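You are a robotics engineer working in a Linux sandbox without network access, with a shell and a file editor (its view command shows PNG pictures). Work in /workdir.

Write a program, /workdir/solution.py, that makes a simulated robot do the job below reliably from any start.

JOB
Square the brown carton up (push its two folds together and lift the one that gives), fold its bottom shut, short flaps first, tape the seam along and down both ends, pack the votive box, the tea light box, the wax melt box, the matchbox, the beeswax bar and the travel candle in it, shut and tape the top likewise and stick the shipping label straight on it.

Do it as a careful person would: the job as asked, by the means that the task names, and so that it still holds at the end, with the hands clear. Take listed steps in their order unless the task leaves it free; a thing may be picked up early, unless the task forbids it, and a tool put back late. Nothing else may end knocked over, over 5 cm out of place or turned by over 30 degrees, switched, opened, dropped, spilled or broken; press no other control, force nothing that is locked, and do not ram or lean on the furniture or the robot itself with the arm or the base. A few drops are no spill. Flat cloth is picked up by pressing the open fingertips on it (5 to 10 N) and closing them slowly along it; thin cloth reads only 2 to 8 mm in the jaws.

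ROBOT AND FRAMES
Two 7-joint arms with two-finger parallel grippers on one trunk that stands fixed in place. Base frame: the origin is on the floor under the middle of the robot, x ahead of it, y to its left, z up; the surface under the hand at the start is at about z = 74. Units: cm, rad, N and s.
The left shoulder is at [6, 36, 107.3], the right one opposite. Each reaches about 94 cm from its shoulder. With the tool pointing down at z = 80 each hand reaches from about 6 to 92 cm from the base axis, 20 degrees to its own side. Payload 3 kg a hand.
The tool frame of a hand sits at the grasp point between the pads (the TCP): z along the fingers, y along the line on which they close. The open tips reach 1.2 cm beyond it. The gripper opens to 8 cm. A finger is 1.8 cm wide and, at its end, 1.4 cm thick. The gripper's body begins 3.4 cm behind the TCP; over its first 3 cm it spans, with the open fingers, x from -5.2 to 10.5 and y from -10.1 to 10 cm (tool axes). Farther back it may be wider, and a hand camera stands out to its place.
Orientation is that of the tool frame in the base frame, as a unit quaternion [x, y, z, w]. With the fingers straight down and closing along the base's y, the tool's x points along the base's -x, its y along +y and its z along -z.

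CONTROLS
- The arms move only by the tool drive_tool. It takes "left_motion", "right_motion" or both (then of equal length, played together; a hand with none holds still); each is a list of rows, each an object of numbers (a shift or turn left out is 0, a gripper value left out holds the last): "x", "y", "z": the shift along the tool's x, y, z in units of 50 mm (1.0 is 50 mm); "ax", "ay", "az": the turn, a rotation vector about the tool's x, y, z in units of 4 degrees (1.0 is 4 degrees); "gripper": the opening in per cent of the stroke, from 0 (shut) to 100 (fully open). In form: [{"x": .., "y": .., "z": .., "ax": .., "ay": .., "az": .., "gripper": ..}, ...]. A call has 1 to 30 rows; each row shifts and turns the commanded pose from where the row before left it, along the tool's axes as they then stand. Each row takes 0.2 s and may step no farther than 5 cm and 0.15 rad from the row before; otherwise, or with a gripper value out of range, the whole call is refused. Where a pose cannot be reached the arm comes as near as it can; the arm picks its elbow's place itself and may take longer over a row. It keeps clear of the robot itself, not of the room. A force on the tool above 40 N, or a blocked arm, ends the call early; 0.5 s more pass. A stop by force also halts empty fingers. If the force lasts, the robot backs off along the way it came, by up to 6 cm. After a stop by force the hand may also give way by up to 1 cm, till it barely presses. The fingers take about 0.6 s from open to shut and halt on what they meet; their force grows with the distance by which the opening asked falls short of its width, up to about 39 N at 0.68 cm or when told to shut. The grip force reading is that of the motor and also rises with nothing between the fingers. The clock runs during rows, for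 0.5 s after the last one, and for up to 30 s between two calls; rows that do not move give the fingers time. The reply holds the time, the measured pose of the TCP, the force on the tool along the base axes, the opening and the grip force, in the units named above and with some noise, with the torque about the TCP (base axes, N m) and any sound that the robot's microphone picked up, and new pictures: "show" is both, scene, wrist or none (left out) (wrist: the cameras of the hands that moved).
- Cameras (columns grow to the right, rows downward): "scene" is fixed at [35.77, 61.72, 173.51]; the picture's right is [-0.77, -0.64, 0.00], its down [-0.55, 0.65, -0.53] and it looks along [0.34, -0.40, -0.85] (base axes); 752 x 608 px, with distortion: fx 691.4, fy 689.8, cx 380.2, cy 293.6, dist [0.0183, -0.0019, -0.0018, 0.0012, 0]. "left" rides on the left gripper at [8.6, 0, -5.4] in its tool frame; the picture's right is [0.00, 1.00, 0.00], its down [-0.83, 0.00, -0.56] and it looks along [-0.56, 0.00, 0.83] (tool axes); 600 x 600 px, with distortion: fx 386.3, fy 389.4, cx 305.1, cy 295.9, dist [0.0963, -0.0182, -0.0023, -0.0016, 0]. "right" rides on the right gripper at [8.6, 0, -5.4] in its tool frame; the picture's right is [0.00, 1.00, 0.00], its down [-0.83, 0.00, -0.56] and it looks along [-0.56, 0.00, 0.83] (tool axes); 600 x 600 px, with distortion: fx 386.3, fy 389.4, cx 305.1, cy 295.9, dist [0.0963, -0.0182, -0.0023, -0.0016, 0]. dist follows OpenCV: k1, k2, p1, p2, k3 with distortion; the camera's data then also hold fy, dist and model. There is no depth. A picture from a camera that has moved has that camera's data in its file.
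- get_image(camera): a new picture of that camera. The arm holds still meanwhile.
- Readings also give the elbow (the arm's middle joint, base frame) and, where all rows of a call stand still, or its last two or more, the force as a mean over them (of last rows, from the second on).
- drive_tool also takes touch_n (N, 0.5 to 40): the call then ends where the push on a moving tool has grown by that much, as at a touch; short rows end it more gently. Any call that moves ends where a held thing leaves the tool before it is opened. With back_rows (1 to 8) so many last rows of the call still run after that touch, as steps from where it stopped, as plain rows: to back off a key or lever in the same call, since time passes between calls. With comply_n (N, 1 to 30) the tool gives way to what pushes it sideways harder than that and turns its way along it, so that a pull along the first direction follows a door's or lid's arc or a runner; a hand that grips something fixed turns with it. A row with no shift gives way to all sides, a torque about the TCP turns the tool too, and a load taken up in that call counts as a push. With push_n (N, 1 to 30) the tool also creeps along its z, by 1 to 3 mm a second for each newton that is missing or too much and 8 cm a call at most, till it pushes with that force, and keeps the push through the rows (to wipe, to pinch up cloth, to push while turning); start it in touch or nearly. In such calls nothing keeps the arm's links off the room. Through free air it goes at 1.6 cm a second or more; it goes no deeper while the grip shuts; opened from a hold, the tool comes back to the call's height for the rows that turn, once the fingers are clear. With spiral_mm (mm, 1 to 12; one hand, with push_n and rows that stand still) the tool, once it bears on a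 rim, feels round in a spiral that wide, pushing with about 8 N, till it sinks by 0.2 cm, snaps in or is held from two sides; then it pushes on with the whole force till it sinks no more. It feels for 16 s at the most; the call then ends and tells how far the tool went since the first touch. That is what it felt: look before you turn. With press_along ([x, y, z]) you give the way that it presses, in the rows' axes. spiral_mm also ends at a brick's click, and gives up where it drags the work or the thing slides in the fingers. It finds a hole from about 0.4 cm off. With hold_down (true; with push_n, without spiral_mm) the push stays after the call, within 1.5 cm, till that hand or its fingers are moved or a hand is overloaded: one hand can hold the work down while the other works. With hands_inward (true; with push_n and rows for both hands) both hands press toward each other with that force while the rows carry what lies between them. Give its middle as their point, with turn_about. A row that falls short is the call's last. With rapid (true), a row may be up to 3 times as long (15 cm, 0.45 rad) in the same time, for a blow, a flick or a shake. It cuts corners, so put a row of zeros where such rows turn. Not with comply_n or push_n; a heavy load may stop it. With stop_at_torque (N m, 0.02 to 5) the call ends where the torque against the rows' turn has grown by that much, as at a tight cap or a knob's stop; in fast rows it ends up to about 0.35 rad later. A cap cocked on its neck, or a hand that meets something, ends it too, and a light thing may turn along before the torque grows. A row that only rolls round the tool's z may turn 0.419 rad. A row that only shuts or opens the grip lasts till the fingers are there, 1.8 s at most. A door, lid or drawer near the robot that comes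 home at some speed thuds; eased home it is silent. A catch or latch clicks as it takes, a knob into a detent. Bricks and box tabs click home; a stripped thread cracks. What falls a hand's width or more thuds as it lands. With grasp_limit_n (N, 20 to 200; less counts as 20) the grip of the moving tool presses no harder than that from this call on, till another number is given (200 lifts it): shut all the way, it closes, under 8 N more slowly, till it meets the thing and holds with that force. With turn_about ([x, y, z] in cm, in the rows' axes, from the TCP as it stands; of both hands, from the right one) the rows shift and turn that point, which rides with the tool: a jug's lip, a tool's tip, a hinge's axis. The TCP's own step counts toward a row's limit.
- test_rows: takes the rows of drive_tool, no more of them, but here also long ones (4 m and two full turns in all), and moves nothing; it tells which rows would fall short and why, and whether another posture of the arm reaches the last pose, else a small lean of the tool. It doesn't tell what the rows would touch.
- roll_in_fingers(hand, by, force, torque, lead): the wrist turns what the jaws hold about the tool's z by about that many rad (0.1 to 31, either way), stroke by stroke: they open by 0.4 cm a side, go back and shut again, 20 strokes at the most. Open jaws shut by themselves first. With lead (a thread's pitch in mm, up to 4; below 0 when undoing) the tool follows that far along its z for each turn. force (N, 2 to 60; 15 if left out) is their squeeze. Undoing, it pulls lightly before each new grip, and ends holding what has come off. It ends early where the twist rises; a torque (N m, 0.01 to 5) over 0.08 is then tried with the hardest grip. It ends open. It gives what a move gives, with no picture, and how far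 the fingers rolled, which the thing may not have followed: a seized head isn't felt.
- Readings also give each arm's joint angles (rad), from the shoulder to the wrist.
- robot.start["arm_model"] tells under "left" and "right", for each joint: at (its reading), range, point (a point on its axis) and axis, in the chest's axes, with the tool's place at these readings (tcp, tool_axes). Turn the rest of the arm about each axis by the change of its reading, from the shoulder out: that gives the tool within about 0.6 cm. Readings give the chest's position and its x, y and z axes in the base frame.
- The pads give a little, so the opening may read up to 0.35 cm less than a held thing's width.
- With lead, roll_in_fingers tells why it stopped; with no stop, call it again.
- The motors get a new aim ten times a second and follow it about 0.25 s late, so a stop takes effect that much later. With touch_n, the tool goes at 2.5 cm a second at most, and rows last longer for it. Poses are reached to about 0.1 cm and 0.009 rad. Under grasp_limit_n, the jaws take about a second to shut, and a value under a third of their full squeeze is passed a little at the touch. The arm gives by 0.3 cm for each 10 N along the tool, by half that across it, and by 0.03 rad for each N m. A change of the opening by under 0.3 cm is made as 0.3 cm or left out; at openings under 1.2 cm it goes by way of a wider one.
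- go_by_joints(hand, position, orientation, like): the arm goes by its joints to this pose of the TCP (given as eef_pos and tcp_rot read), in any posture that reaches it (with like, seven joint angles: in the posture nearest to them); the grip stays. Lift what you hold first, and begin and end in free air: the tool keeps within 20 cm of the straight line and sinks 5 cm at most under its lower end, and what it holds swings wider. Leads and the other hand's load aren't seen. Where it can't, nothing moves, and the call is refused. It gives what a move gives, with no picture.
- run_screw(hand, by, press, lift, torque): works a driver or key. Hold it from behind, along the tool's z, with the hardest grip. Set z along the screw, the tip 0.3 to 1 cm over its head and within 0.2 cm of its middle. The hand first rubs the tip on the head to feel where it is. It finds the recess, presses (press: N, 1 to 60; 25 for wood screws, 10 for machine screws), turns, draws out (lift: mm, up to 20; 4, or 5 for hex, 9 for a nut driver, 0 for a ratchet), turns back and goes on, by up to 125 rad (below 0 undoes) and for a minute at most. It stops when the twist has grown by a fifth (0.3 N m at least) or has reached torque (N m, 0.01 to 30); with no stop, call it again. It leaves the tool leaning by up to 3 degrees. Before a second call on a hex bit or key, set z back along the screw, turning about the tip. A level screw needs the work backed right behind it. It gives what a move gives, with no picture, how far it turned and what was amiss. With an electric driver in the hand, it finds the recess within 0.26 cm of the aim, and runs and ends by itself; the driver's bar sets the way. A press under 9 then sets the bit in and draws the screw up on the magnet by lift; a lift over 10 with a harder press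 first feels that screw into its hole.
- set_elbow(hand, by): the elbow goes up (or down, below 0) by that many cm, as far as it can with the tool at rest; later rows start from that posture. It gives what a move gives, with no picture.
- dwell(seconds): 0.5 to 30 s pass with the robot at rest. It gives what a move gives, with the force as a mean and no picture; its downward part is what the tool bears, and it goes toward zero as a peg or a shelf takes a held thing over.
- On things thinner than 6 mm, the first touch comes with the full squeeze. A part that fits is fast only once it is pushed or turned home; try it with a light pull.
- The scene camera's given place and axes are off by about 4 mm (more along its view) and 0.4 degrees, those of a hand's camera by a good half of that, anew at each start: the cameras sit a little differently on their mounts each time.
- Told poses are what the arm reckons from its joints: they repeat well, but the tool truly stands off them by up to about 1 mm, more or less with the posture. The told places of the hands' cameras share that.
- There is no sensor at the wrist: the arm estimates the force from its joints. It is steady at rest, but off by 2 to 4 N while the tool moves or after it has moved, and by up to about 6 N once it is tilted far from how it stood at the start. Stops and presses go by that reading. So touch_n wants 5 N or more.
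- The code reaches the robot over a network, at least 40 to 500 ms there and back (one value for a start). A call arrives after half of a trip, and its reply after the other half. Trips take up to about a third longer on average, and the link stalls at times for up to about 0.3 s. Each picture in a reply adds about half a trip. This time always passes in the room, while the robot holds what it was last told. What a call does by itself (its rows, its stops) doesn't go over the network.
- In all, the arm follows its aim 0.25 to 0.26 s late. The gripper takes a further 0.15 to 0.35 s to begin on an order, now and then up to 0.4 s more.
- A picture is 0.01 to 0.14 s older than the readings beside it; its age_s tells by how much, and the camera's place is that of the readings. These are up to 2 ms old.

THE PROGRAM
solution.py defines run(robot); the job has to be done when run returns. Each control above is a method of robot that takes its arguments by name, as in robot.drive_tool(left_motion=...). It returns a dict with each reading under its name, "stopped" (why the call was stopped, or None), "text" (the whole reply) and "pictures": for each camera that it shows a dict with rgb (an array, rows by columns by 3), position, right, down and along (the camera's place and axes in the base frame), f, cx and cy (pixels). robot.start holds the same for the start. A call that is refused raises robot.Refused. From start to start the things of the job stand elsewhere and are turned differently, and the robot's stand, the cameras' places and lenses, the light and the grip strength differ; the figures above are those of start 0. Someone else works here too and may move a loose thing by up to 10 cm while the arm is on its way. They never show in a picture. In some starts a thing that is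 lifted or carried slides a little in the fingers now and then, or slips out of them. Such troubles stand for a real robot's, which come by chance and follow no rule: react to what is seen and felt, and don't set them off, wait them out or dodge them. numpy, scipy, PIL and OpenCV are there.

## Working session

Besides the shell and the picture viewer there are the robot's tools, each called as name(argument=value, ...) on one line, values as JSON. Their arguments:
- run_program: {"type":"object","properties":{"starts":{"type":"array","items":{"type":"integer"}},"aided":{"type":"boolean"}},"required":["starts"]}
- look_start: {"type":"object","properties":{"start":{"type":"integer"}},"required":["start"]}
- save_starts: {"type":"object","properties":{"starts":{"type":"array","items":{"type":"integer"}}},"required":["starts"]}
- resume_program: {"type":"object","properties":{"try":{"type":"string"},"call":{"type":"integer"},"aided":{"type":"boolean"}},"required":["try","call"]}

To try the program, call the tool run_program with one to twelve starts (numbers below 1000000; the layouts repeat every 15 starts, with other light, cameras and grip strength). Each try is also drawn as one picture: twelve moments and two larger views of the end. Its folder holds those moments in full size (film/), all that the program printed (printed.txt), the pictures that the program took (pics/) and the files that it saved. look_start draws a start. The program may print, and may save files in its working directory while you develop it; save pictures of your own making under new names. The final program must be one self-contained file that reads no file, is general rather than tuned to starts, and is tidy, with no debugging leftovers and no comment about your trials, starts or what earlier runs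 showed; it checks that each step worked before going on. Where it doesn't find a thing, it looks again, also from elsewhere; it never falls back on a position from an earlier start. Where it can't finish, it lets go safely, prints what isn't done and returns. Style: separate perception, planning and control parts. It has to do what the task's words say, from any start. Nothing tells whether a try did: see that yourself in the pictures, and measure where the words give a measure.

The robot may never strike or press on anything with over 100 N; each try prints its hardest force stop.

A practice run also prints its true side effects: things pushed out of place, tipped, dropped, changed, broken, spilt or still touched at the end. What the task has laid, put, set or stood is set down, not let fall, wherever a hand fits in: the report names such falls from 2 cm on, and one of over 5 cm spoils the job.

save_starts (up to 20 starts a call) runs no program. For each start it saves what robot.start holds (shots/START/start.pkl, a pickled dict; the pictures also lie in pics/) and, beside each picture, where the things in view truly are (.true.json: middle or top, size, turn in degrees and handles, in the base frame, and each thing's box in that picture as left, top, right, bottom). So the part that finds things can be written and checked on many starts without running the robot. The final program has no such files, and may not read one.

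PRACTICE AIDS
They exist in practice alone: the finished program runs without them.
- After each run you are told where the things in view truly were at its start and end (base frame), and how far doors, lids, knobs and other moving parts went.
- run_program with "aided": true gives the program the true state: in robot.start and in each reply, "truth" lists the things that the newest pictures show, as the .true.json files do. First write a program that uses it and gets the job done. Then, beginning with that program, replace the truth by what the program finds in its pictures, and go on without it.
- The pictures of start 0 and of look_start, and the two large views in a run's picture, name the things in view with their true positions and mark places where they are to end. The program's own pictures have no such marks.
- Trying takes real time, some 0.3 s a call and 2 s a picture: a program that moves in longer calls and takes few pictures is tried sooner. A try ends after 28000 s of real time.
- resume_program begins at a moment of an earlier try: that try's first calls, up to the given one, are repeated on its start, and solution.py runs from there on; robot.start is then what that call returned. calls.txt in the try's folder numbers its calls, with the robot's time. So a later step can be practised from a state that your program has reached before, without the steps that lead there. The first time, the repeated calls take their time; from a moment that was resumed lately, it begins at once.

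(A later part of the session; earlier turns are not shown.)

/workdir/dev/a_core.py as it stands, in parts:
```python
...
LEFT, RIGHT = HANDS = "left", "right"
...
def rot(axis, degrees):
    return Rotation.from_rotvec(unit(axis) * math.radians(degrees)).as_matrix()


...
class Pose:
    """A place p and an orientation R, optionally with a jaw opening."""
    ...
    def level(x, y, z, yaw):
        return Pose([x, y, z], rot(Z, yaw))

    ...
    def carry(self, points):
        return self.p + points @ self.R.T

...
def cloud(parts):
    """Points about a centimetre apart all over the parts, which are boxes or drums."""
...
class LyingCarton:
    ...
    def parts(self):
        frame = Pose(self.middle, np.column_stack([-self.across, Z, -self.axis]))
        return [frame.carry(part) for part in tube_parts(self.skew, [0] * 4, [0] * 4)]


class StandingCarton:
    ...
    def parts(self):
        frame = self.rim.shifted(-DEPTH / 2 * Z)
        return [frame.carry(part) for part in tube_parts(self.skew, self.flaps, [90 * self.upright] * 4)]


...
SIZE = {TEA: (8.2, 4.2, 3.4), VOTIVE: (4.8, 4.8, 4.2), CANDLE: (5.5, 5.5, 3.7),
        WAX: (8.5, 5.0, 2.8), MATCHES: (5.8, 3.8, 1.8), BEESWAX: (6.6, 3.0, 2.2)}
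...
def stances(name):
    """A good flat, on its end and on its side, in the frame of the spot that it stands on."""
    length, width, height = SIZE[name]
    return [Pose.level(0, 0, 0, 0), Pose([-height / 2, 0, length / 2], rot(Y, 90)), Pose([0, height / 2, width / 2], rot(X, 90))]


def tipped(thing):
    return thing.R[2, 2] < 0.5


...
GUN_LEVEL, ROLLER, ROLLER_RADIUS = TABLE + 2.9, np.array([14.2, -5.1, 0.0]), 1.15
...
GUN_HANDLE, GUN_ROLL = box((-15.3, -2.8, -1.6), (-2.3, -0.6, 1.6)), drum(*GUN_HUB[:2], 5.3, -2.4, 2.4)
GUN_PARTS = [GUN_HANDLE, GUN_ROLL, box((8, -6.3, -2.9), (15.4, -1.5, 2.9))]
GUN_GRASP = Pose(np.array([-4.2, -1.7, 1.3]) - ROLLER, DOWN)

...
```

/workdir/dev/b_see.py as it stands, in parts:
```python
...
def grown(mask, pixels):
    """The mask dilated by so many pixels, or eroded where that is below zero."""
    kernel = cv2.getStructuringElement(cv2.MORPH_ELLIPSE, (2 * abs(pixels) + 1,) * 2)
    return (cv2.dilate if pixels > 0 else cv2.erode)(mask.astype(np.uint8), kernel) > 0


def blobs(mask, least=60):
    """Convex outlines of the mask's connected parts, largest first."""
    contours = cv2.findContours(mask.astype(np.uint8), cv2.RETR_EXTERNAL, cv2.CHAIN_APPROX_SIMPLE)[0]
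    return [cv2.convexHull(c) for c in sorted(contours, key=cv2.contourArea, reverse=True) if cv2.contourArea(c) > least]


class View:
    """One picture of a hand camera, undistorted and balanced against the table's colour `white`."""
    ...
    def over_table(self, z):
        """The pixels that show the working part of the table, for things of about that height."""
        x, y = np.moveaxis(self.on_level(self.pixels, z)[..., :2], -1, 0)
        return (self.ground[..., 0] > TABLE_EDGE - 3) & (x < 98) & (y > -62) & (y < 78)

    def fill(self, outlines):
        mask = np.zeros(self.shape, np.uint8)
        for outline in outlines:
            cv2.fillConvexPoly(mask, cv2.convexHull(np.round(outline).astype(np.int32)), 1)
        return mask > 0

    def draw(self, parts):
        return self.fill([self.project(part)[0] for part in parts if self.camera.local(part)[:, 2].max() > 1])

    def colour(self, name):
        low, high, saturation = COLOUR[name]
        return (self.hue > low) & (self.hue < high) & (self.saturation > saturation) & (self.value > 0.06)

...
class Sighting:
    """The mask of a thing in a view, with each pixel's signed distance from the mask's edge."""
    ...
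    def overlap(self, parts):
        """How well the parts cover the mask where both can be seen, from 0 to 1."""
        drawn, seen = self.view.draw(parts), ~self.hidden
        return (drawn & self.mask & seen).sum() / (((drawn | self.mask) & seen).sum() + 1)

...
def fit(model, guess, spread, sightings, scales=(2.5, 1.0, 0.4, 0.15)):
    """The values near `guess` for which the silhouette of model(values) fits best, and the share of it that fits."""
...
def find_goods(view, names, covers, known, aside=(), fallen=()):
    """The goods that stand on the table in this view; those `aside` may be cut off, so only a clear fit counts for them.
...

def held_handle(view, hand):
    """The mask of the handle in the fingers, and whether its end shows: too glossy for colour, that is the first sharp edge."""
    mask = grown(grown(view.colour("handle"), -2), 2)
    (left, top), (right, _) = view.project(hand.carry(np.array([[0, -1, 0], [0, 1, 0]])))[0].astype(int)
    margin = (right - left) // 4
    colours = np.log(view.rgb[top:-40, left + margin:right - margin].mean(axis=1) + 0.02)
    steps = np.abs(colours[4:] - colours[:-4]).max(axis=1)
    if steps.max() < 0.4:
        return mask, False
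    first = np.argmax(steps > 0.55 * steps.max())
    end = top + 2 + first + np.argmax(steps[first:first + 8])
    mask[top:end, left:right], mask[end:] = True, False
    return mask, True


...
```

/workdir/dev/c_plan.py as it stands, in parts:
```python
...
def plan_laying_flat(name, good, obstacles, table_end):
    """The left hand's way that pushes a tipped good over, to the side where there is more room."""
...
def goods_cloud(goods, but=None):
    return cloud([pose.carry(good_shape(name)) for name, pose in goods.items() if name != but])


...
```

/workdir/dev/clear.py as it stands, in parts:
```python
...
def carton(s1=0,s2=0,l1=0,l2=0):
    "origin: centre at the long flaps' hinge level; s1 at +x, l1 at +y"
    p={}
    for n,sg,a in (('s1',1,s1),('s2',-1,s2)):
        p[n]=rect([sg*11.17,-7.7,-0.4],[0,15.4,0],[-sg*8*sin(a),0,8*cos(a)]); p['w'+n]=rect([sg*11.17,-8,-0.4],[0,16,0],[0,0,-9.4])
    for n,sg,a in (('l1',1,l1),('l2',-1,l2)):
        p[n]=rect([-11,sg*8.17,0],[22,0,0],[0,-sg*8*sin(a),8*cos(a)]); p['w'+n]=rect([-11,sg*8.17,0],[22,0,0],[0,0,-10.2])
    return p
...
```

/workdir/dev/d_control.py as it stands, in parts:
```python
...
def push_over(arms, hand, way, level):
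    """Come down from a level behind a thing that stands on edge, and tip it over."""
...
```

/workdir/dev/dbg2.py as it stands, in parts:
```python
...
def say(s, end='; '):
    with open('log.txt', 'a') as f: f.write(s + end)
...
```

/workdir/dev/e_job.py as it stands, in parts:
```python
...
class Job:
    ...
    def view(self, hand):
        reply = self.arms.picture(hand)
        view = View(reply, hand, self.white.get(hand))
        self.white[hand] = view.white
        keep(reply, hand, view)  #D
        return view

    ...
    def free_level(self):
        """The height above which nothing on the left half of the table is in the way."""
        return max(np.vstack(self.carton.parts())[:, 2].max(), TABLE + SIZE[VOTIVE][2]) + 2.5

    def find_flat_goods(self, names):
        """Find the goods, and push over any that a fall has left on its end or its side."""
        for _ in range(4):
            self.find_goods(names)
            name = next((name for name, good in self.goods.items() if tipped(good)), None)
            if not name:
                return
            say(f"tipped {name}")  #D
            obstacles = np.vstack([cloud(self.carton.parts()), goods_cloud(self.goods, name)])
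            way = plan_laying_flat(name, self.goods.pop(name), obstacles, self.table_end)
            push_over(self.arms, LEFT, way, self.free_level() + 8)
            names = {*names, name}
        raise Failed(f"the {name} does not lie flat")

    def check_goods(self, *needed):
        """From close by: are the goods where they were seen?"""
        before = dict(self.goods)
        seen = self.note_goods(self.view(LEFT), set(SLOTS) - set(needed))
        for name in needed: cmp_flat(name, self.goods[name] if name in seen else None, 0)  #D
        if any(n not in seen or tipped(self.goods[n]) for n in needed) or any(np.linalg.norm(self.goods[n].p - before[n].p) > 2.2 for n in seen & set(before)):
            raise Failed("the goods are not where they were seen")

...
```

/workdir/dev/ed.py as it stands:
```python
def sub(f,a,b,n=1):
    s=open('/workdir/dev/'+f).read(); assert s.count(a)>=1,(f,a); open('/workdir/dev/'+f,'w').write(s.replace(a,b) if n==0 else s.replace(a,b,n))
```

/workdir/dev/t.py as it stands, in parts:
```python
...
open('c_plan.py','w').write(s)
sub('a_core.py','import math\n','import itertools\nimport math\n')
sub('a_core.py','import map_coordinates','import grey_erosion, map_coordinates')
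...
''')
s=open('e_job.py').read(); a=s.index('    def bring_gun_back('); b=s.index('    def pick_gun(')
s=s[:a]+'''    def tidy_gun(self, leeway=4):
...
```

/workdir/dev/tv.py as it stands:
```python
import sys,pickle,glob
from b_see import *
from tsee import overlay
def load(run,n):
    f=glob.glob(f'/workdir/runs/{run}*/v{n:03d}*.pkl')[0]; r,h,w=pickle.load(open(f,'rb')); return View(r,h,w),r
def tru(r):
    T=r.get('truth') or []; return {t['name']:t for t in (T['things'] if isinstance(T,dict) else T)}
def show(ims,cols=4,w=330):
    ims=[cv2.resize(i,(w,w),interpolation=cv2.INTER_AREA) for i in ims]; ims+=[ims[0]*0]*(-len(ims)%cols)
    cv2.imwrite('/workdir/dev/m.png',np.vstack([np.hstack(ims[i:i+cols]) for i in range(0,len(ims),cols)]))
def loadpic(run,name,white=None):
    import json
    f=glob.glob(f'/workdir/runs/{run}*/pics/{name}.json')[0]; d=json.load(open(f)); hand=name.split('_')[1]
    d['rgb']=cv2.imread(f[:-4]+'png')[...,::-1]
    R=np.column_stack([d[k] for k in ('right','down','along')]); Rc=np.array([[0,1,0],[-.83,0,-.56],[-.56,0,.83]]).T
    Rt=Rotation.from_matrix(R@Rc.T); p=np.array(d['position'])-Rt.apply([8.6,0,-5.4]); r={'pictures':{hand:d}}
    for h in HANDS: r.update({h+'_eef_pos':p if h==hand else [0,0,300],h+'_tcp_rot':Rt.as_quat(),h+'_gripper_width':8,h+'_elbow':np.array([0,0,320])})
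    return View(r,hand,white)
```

```bash
cd /workdir/dev; cat > p_.py <<'EOF'
from ed import sub
sub('a_core.py','''    """A good flat, on its end and on its side, in the frame of the spot that it stands on."""
    length, width, height = SIZE[name]
    return [Pose.level(0, 0, 0, 0), Pose([-height / 2, 0, length / 2], rot(Y, 90)), Pose([0, height / 2, width / 2], rot(X, 90))]
''','''    """A good flat, and on its end and its side where that makes it much taller, in the frame of the spot that it stands on."""
    length, width, height = SIZE[name]
    on_edge = Pose([-height / 2, 0, length / 2], rot(Y, 90)), Pose([0, height / 2, width / 2], rot(X, 90))
    return [Pose.level(0, 0, 0, 0), *(stance for stance in on_edge if 2 * stance.p[2] > height + 1)]
''')
s=open('e_job.py').read()
a=s.index('        for _ in range(4):\n            self.find_goods(names)'); b=s.index('    def check_goods(')
open('e_job.py','w').write(s[:a]+'''        self.find_goods(names)
        for name in [name for name, good in self.goods.items() if tipped(good)]:
            say(f"tipped {name}")  #D
            obstacles = np.vstack([cloud(self.carton.parts()), goods_cloud(self.goods, name)])
            push_over(self.arms, LEFT, plan_laying_flat(name, self.goods.pop(name), obstacles, self.table_end), self.free_level() + 8)
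            self.fallen.discard(name)
            self.find_goods([name])

'''+s[b:])
sub('a_core.py','''GUN_GRASP = Pose(''','''GUN_ON_EDGE = Pose([0, 0, 2.0], rot(Y, -20.5) @ rot(X, -90))
GUN_GRASP = Pose(''')
sub('b_see.py','''def held_handle(view, hand):''','''def fit_gun_on_edge(view, covers):
    """The gun as it stands on its roll and the end of its handle, and the quality of the fit. Its plate may hide much of the roll."""
    def stood(values):
        return Pose.level(*values[:2], GUN_LEVEL, values[2]) * GUN_ON_EDGE

    def model(values):
        return [stood(values).carry(GUN_HANDLE)]

    best, middle = (None, 0.0), GUN_ON_EDGE.carry(GUN_HANDLE).mean(axis=0)
    for outline in blobs(grown(grown(view.colour("red") & view.over_table(GUN_LEVEL), 1), -1), 600)[:3]:
        mask = view.fill([outline])
        sighting = Sighting(view, mask, view.draw(covers))
        for yaw in range(0, 360, 45):
            values, _ = fit(model, [*(view.middle(mask, GUN_LEVEL + middle[2]) - rot(Z, yaw) @ middle)[:2], yaw], [4, 4, 60], [sighting])
            roll = view.draw([stood(values).carry(GUN_ROLL)])
            taped = (roll & view.colour("tape")).sum() / (roll.sum() + 1)
            best = max(best, (stood(values), sighting.overlap(model(values)) * min(taped / 0.2, 1)), key=lambda result: result[1])
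    return best


def held_handle(view, hand):''')
EOF
./rp p_.py; sed -n 253,268p a_core.py | head -0; cat > t_.py <<'EOF'
from tv import *
from b_see import *
from c_plan import *
import time
ims=[]
for run,lo,hi in (('109_start106',160,200),('103_start2',160,215),('103_start3',160,205),('103_start5',160,210),('103_start7',160,215),('100_start91',1,3)):
    st=sorted(glob.glob(f'/workdir/runs/{run}/state*.pkl'))
    for f in sorted(glob.glob(f'/workdir/runs/{run}/v*.pkl')):
        if not lo<=int(f[-8:-5])<=hi: continue
        r,h,w=pickle.load(open(f,'rb')); v=View(r,h,w); T=r['truth']; T=T['things'] if isinstance(T,dict) else T
        t=[t for t in T if t['name']=='red tape gun']; t0=time.time()
        g,q=fit_gun_on_edge(v,[])
        if q>0.3 or t: print(run[-7:],f[-8:-4],v.camera.p.round(),f'q{q:.2f}',g and (g.p.round(1),round(g.yaw)),t and (t[0]['centre'],t[0]['yaw'],t[0].get('tilt')),f'{time.time()-t0:.1f}s')
EOF
./rp t_.py
```

```text
tart106 179l [ 44.  29. 115.] q0.83 (array([88.8, 11.6, 78.9]), -109) [] 0.7s
tart106 192r [ 78. -18. 108.] q0.59 (array([90.5, 14.9, 78.9]), -110) [] 0.7s
tart106 194l [ 78.  38. 108.] q0.90 (array([89.4, 11.9, 78.9]), -108) ([89.7, 11.6, 78.9], -109.0, 90) 0.3s
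tart106 199l [ 42.  30. 115.] q0.83 (array([88.7, 11.7, 78.9]), -110) [] 0.3s
_start2 167r [ 78. -18. 108.] q0.59 (array([81.6, 15.7, 78.9]), -111) [] 0.8s
_start2 172l [ 43.  30. 115.] q0.47 (array([80.7, 14.4, 78.9]), -112) [] 0.3s
_start2 185r [ 78. -18. 108.] q0.59 (array([81.6, 15.6, 78.9]), -111) ([81.4, 14.4, 78.9], -110.0, 90) 0.4s
_start2 187l [ 78.  38. 108.] q0.93 (array([81. , 14.4, 78.9]), -111) ([81.4, 14.4, 78.9], -110.0, 90) 0.5s
_start3 162r [ 58. -12. 116.] q0.85 (array([85.3, -4.3, 78.9]), -99) [] 0.5s
_start3 164r [ 48. -34. 114.] q0.84 (array([79.5,  4.1, 78.9]), -179) [] 0.6s
_start3 166r [ 78. -18. 108.] q0.87 (array([85.4, -3.5, 78.9]), -99) [] 1.2s
_start3 171l [ 44.  29. 115.] q0.00 None ([85.5, -4.1, 78.9], -98.0, 90) 0.1s
_start3 176r [ 56. -26. 120.] q0.78 (array([85.1, -4.3, 78.9]), -99) [] 0.7s
_start3 180r [ 58. -12. 116.] q0.84 (array([85.3, -4.2, 78.9]), -99) [] 0.4s
_start3 182r [ 48. -34. 114.] q0.76 (array([79.5,  4.4, 78.9]), 177) [] 0.6s
_start3 184r [ 78. -18. 108.] q0.87 (array([85.3, -3.4, 78.9]), -99) ([85.5, -4.1, 78.9], -98.0, 90) 1.2s
_start3 186l [ 78.  38. 108.] q0.89 (array([85. , -4.3, 78.9]), -101) ([85.5, -4.1, 78.9], -98.0, 90) 0.6s
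_start5 163r [ 78. -18. 108.] q0.74 (array([87.1,  7.2, 78.9]), -88) [] 0.6s
_start5 168l [ 44.  29. 115.] q0.42 (array([87.4,  5.6, 78.9]), -87) [] 1.2s
_start5 179r [ 48. -34. 114.] q0.42 (array([87. ,  5.3, 78.9]), -87) [] 0.7s
_start5 181r [ 78. -18. 108.] q0.74 (array([86.9,  7.3, 78.9]), -89) ([87.3, 5.8, 78.9], -86.0, 90) 0.6s
_start5 183l [ 78.  38. 108.] q0.86 (array([86.4,  5.4, 78.9]), -91) ([87.3, 5.8, 78.9], -86.0, 90) 0.5s
_start7 164r [ 58. -12. 116.] q0.40 (array([90. ,  3.6, 78.9]), -117) [] 0.5s
_start7 168r [ 78. -18. 108.] q0.72 (array([92. , 13.9, 78.9]), -104) [] 0.9s
_start7 173l [ 44.  29. 115.] q0.92 (array([89.9, 12.3, 78.9]), -113) [] 0.6s
_start7 182r [ 58. -12. 116.] q0.43 (array([90.5,  4.2, 78.9]), -118) [] 0.6s
_start7 186r [ 78. -18. 108.] q0.74 (array([93.9, 14.3, 78.9]), -105) [] 0.9s
_start7 188l [ 78.  38. 108.] q0.84 (array([91.7, 12.3, 78.9]), -111) [] 1.1s
start91 002r [ 56. -26. 120.] q0.71 (array([ 74.4, -19.9,  78.9]), 15) ([73.9, -19.1, 76.9], 10.0, 0) 1.1s
```

```bash
cd /workdir; ls; ls dev | head -100; wc -l dev/[a-e]_*.py solution.py
```

```text
bak
dev
pics
runs
shots
solution.py
start0
__pycache__
a.png
a_core.py
b.png
b_old.py
b_see.py
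build.py
c_plan.py
c_plan_100.py
clear.py
core.py
d_control.py
dbg.py
dbg2.py
dl
drift.py
e_job.py
ed.py
ends.py
final_v1.py
kin.py
last.py
layouts.py
lg
lib.py
m.png
m2.png
mock.py
mock_extra.py
mont.py
moves.py
p_.py
rp
stats.py
stats2.py
steps.py
steps_old.py
steps_v2.py
sum.py
t.py
t2.py
t3.py
t48.py
t59.py
t64.py
t73.py
t77.py
t_.py
t_goods.py
t_m.py
t_near.py
t_packed.py
t_tail.py
t_tow.py
t_tow2.py
t_tow3.py
tow0.txt
tow1.txt
tplan.py
tsee.py
tv.py
unused.py
x_astray.py
x_crease.py
x_crease2.py
x_drop.py
x_drop2.py
x_drop3.py
x_label.py
x_press.py
x_roller.py
x_sq.py
x_wall.py
   288 dev/a_core.py
   366 dev/b_old.py
   416 dev/b_see.py
   451 dev/c_plan.py
   418 dev/c_plan_100.py
   718 dev/d_control.py
   580 dev/e_job.py
  2512 solution.py
  5749 total
```

```bash
cd /workdir/dev; cat a_core.py
```

```text
"""Set up, pack, tape and label a folding carton with two arms.

The file has five parts: geometry, perception, planning, control, and the job that ties them together.
Lengths are in cm, angles in degrees, forces in N.
"""
import contextlib
import itertools
import math

import cv2
import numpy as np
from scipy.ndimage import grey_erosion, map_coordinates
from scipy.optimize import least_squares
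from scipy.spatial import cKDTree
from scipy.spatial.transform import Rotation

# ======================================================================================================================
# Geometry
# ======================================================================================================================

X, Y, Z = np.eye(3)
LEFT, RIGHT = HANDS = "left", "right"
SIDE = {LEFT: 1, RIGHT: -1}
SHOULDER = {LEFT: np.array([6.0, 36.0, 107.3]), RIGHT: np.array([6.0, -36.0, 107.3])}
TABLE, TABLE_EDGE = 74.0, 53.0
TIP = 1.2


class Failed(Exception):
    """A step of the job could not be done."""


class Stopped(Failed):
    """A move ended early."""


class OutOfReach(Failed):
    """The hands that are free cannot see a thing or get at it."""


def unit(v):
    v = np.asarray(v, float)
    return v / np.linalg.norm(v)


def rot(axis, degrees):
    return Rotation.from_rotvec(unit(axis) * math.radians(degrees)).as_matrix()


def sin(degrees):
    return math.sin(math.radians(degrees))


def cos(degrees):
    return math.cos(math.radians(degrees))


def heading(degrees):
    return np.array([cos(degrees), sin(degrees), 0.0])


def bearing(v):
    return math.degrees(math.atan2(v[1], v[0]))


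def wrap(degrees, period=360.0):
    return (degrees + period / 2) % period - period / 2


def ramp(value, start, end):
    return float(np.clip((value - start) / (end - start), 0, 1))


def sweep(start, end, step):
    """Values after `start` up to `end`, no more than `step` apart."""
    return np.linspace(start, end, max(math.ceil(abs(end - start) / step), 1) + 1)[1:]


def tool_axes(fingers, camera):
    """Tool frame with the fingers along one vector and the camera toward another."""
    z = unit(fingers)
    x = unit(camera - z * (z @ camera))
    return np.column_stack([x, np.cross(z, x), z])


def turn_between(a, b):
    return math.degrees(Rotation.from_matrix(a.T @ b).magnitude())


DOWN = tool_axes(-Z, -X)


class Pose:
    """A place p and an orientation R, optionally with a jaw opening."""

    def __init__(self, p, R, jaw=None):
        self.p, self.R, self.jaw = np.asarray(p, float), R, jaw

    @staticmethod
    def level(x, y, z, yaw):
        return Pose([x, y, z], rot(Z, yaw))

    @staticmethod
    def placing(local, point, R, jaw=None):
        """The pose that has orientation R and puts its own point `local` at `point`."""
        return Pose(np.asarray(point, float) - R @ np.asarray(local, float), R, jaw)

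    @property
    def yaw(self):
        return bearing(self.R[:, 0])

    def at(self, *local):
        return self.p + self.R @ np.array(local, float)

    def carry(self, points):
        return self.p + points @ self.R.T

    def local(self, points):
        return (np.asarray(points, float) - self.p) @ self.R

    def shifted(self, by):
        return Pose(self.p + by, self.R, self.jaw)

    def backed(self, distance):
        return self.shifted(-distance * self.R[:, 2])

    def at_height(self, z):
        return Pose([*self.p[:2], z], self.R, self.jaw)

    def turned(self, axis, degrees, about):
        Q = rot(axis, degrees)
        return Pose(about + Q @ (self.p - about), Q @ self.R, self.jaw)

    def opened(self, jaw):
        return Pose(self.p, self.R, jaw)

    def apart(self, other, lever=10.0):
        """How far a point `lever` from the origin may lie from its place under the other pose."""
        return np.linalg.norm(self.p - other.p) + lever * math.radians(turn_between(self.R, other.R))

    def __mul__(self, other):
        return Pose(self.p + self.R @ other.p, self.R @ other.R, other.jaw)

    def inverse(self):
        return Pose(-self.p @ self.R, self.R.T)


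def between(a, b, share):
    spin = Rotation.from_matrix(a.R.T @ b.R).as_rotvec()
    return Pose(a.p + (b.p - a.p) * share, a.R @ Rotation.from_rotvec(spin * share).as_matrix(), b.jaw)


def box(low, high):
    return np.array([[x, y, z] for x in (low[0], high[0]) for y in (low[1], high[1]) for z in (low[2], high[2])], float)


def drum(x, y, radius, low, high):
    return np.array([[x + radius * cos(a), y + radius * sin(a), z] for a in range(0, 360, 15) for z in (low, high)])


def cloud(parts):
    """Points about a centimetre apart all over the parts, which are boxes or drums."""
    points = [np.zeros((0, 3))]
    for part in parts:
        if len(part) == 8:
            edges = part[[4, 2, 1]] - part[0]
            shares = [np.linspace(0, 1, round(np.linalg.norm(edge)) + 1) for edge in edges]
            points.append(part[0] + np.stack(np.meshgrid(*shares), -1).reshape(-1, 3) @ edges)
        else:
            low, high = part[::2], part[1::2]
            points += [low + share * (high - low) for share in np.linspace(0, 1, 5)]
            points += [high + share * (high.mean(axis=0) - high) for share in (0.25, 0.5, 0.75)]
    return np.vstack(points)


def hand_boxes(jaw):
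    """Lower and upper corners of the gripper's parts in the tool frame: body, motor, camera and fingers."""
    half = jaw / 2
    fingers = np.array([[-0.9, half, -2.4, 0.9, half + 1.4, TIP], [-1.05, half, -3.4, 1.05, half + 2.6, -1.6]])
    return np.vstack([[[-2.9, -10.2, -11, 2.9, 10.2, -3.4], [-5.2, -1.5, -8.2, -2.5, 1.5, -4.5], [7.6, -1.4, -8.4, 11.1, 1.4, -5.1]],
                      fingers, fingers[:, [0, 4, 2, 3, 1, 5]] * [1, -1, 1, 1, -1, 1]]).reshape(-1, 2, 3)


# The carton: inner lengths of its walls, width of its flaps, thickness of its card.
LONG, SHORT, DEPTH, FLAP, CARD = 22.0, 16.0, 10.2, 8.0, 0.35
FAR_FLAP, LEFT_FLAP, NEAR_FLAP, RIGHT_FLAP = range(4)


def tube_parts(skew, upper, lower):
    """Walls and flaps of the carton around its middle, x along the long walls and z along the tube.

    `skew` is the angle between its walls; `upper` and `lower` are the angles of the flaps, 0 open and 90 shut.
    """
    long, short = LONG / 2 * X, SHORT / 2 * heading(skew)
    corners, parts = box((-1, 0, 0), (1, 1, CARD)), []
    for k, (middle, half) in enumerate(((long, short), (short, -long), (-long, -short), (-short, long))):
        inward, crease = np.cross(Z, unit(half)), DEPTH / 2 - (0.4 if k in (FAR_FLAP, NEAR_FLAP) else 0)
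        parts.append(middle - crease * Z + corners @ [half, 2 * crease * Z, -inward])
        for up, angle in ((Z, upper[k]), (-Z, lower[k])):
            along, normal = cos(angle) * up + sin(angle) * inward, sin(angle) * up - cos(angle) * inward
            parts.append(middle + crease * up + corners @ [half - 0.15 * unit(half), FLAP * along, normal])
    return parts


class LyingCarton:
    """The tube on its front wall: `hinge` is the middle of that wall's right crease, `axis` runs from bottom to top."""

    def __init__(self, x, y, yaw, skew):
        self.values, self.skew = [x, y, yaw, skew], skew
        self.hinge, self.axis, self.across = np.array([x, y, TABLE + CARD]), heading(yaw), heading(yaw + 90)

    def fold(self, skew):
        return self.hinge + SHORT * (sin(skew) * Z - cos(skew) * self.across)

    def shifted(self, by, skew=None):
        return LyingCarton(*(self.hinge + by)[:2], self.values[2], self.skew if skew is None else skew)

    @property
    def middle(self):
        return (self.hinge + self.fold(self.skew) + LONG * self.across) / 2

    def parts(self):
        frame = Pose(self.middle, np.column_stack([-self.across, Z, -self.axis]))
        return [frame.carry(part) for part in tube_parts(self.skew, [0] * 4, [0] * 4)]


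class StandingCarton:
    """The tube on end, either on its open top flaps or on its shut bottom; x runs along the seam, away from the robot."""

    def __init__(self, upright, x, y, yaw, skew, *flaps):
        self.upright, self.values, self.skew, self.flaps = upright, [x, y, yaw, skew, *flaps], skew, np.array(flaps)
        self.rim = Pose.level(x, y, TABLE + DEPTH + (0 if upright else FLAP), yaw)
        self.top, self.floor = self.rim.shifted(CARD * Z), self.rim.at_height(TABLE + 0.4)

    def with_flaps(self, short, long):
        return StandingCarton(self.upright, *self.values[:4], short, long, short, long)

    def parts(self):
        frame = self.rim.shifted(-DEPTH / 2 * Z)
        return [frame.carry(part) for part in tube_parts(self.skew, self.flaps, [90 * self.upright] * 4)]


TEA, VOTIVE, CANDLE = "tea light box", "votive box", "travel candle"
WAX, MATCHES, BEESWAX = "wax melt box", "matchbox", "beeswax bar"
SIZE = {TEA: (8.2, 4.2, 3.4), VOTIVE: (4.8, 4.8, 4.2), CANDLE: (5.5, 5.5, 3.7),
        WAX: (8.5, 5.0, 2.8), MATCHES: (5.8, 3.8, 1.8), BEESWAX: (6.6, 3.0, 2.2)}


def good_shape(name):
    """A good in its own frame: origin under its middle, x along it."""
    length, width, height = SIZE[name]
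    if name == CANDLE:
        return drum(0, 0, width / 2, 0, height)
    return box((-length / 2, -width / 2, 0), (length / 2, width / 2, height))


def stances(name):
    """A good flat, and on its end and its side where that makes it much taller, in the frame of the spot that it stands on."""
    length, width, height = SIZE[name]
    on_edge = Pose([-height / 2, 0, length / 2], rot(Y, 90)), Pose([0, height / 2, width / 2], rot(X, 90))
    return [Pose.level(0, 0, 0, 0), *(stance for stance in on_edge if 2 * stance.p[2] > height + 1)]


def tipped(thing):
    return thing.R[2, 2] < 0.5


# The tape gun lies on its side; its x runs from the handle to the roller.
GUN_LEVEL, ROLLER, ROLLER_RADIUS = TABLE + 2.9, np.array([14.2, -5.1, 0.0]), 1.15
GUN_HUB = np.array([3.8, 0.9, 2.4])
GUN_HANDLE, GUN_ROLL = box((-15.3, -2.8, -1.6), (-2.3, -0.6, 1.6)), drum(*GUN_HUB[:2], 5.3, -2.4, 2.4)
GUN_PARTS = [GUN_HANDLE, GUN_ROLL, box((8, -6.3, -2.9), (15.4, -1.5, 2.9))]
GUN_ON_EDGE = Pose([0, 0, 2.0], rot(Y, -20.5) @ rot(X, -90))
GUN_GRASP = Pose(np.array([-4.2, -1.7, 1.3]) - ROLLER, DOWN)


def gun_grip(seat):
    """The hand in the frame of the roller, off its proper grasp by a shift and a turn about the line between the pads."""
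    return Pose(GUN_GRASP.p + seat[:3], rot(Y, seat[3]) @ GUN_GRASP.R)


# The label lies on its feeder; its x runs from the free end to the feeder.
LABEL_LEVEL, LABEL_LENGTH, LABEL_WIDTH = TABLE + 7.5, 11.4, 7.6
LABEL = box((-LABEL_LENGTH / 2, -LABEL_WIDTH / 2, -0.02), (LABEL_LENGTH / 2, LABEL_WIDTH / 2, 0))
FEEDER = box((-3.3, -6, -7.5), (8.5, 6, -0.7))

# The far side of the table is kept clear, as the leaflet stands there.
BACK_OF_TABLE = box((94, -50, TABLE), (95, 50, TABLE + 2))
```

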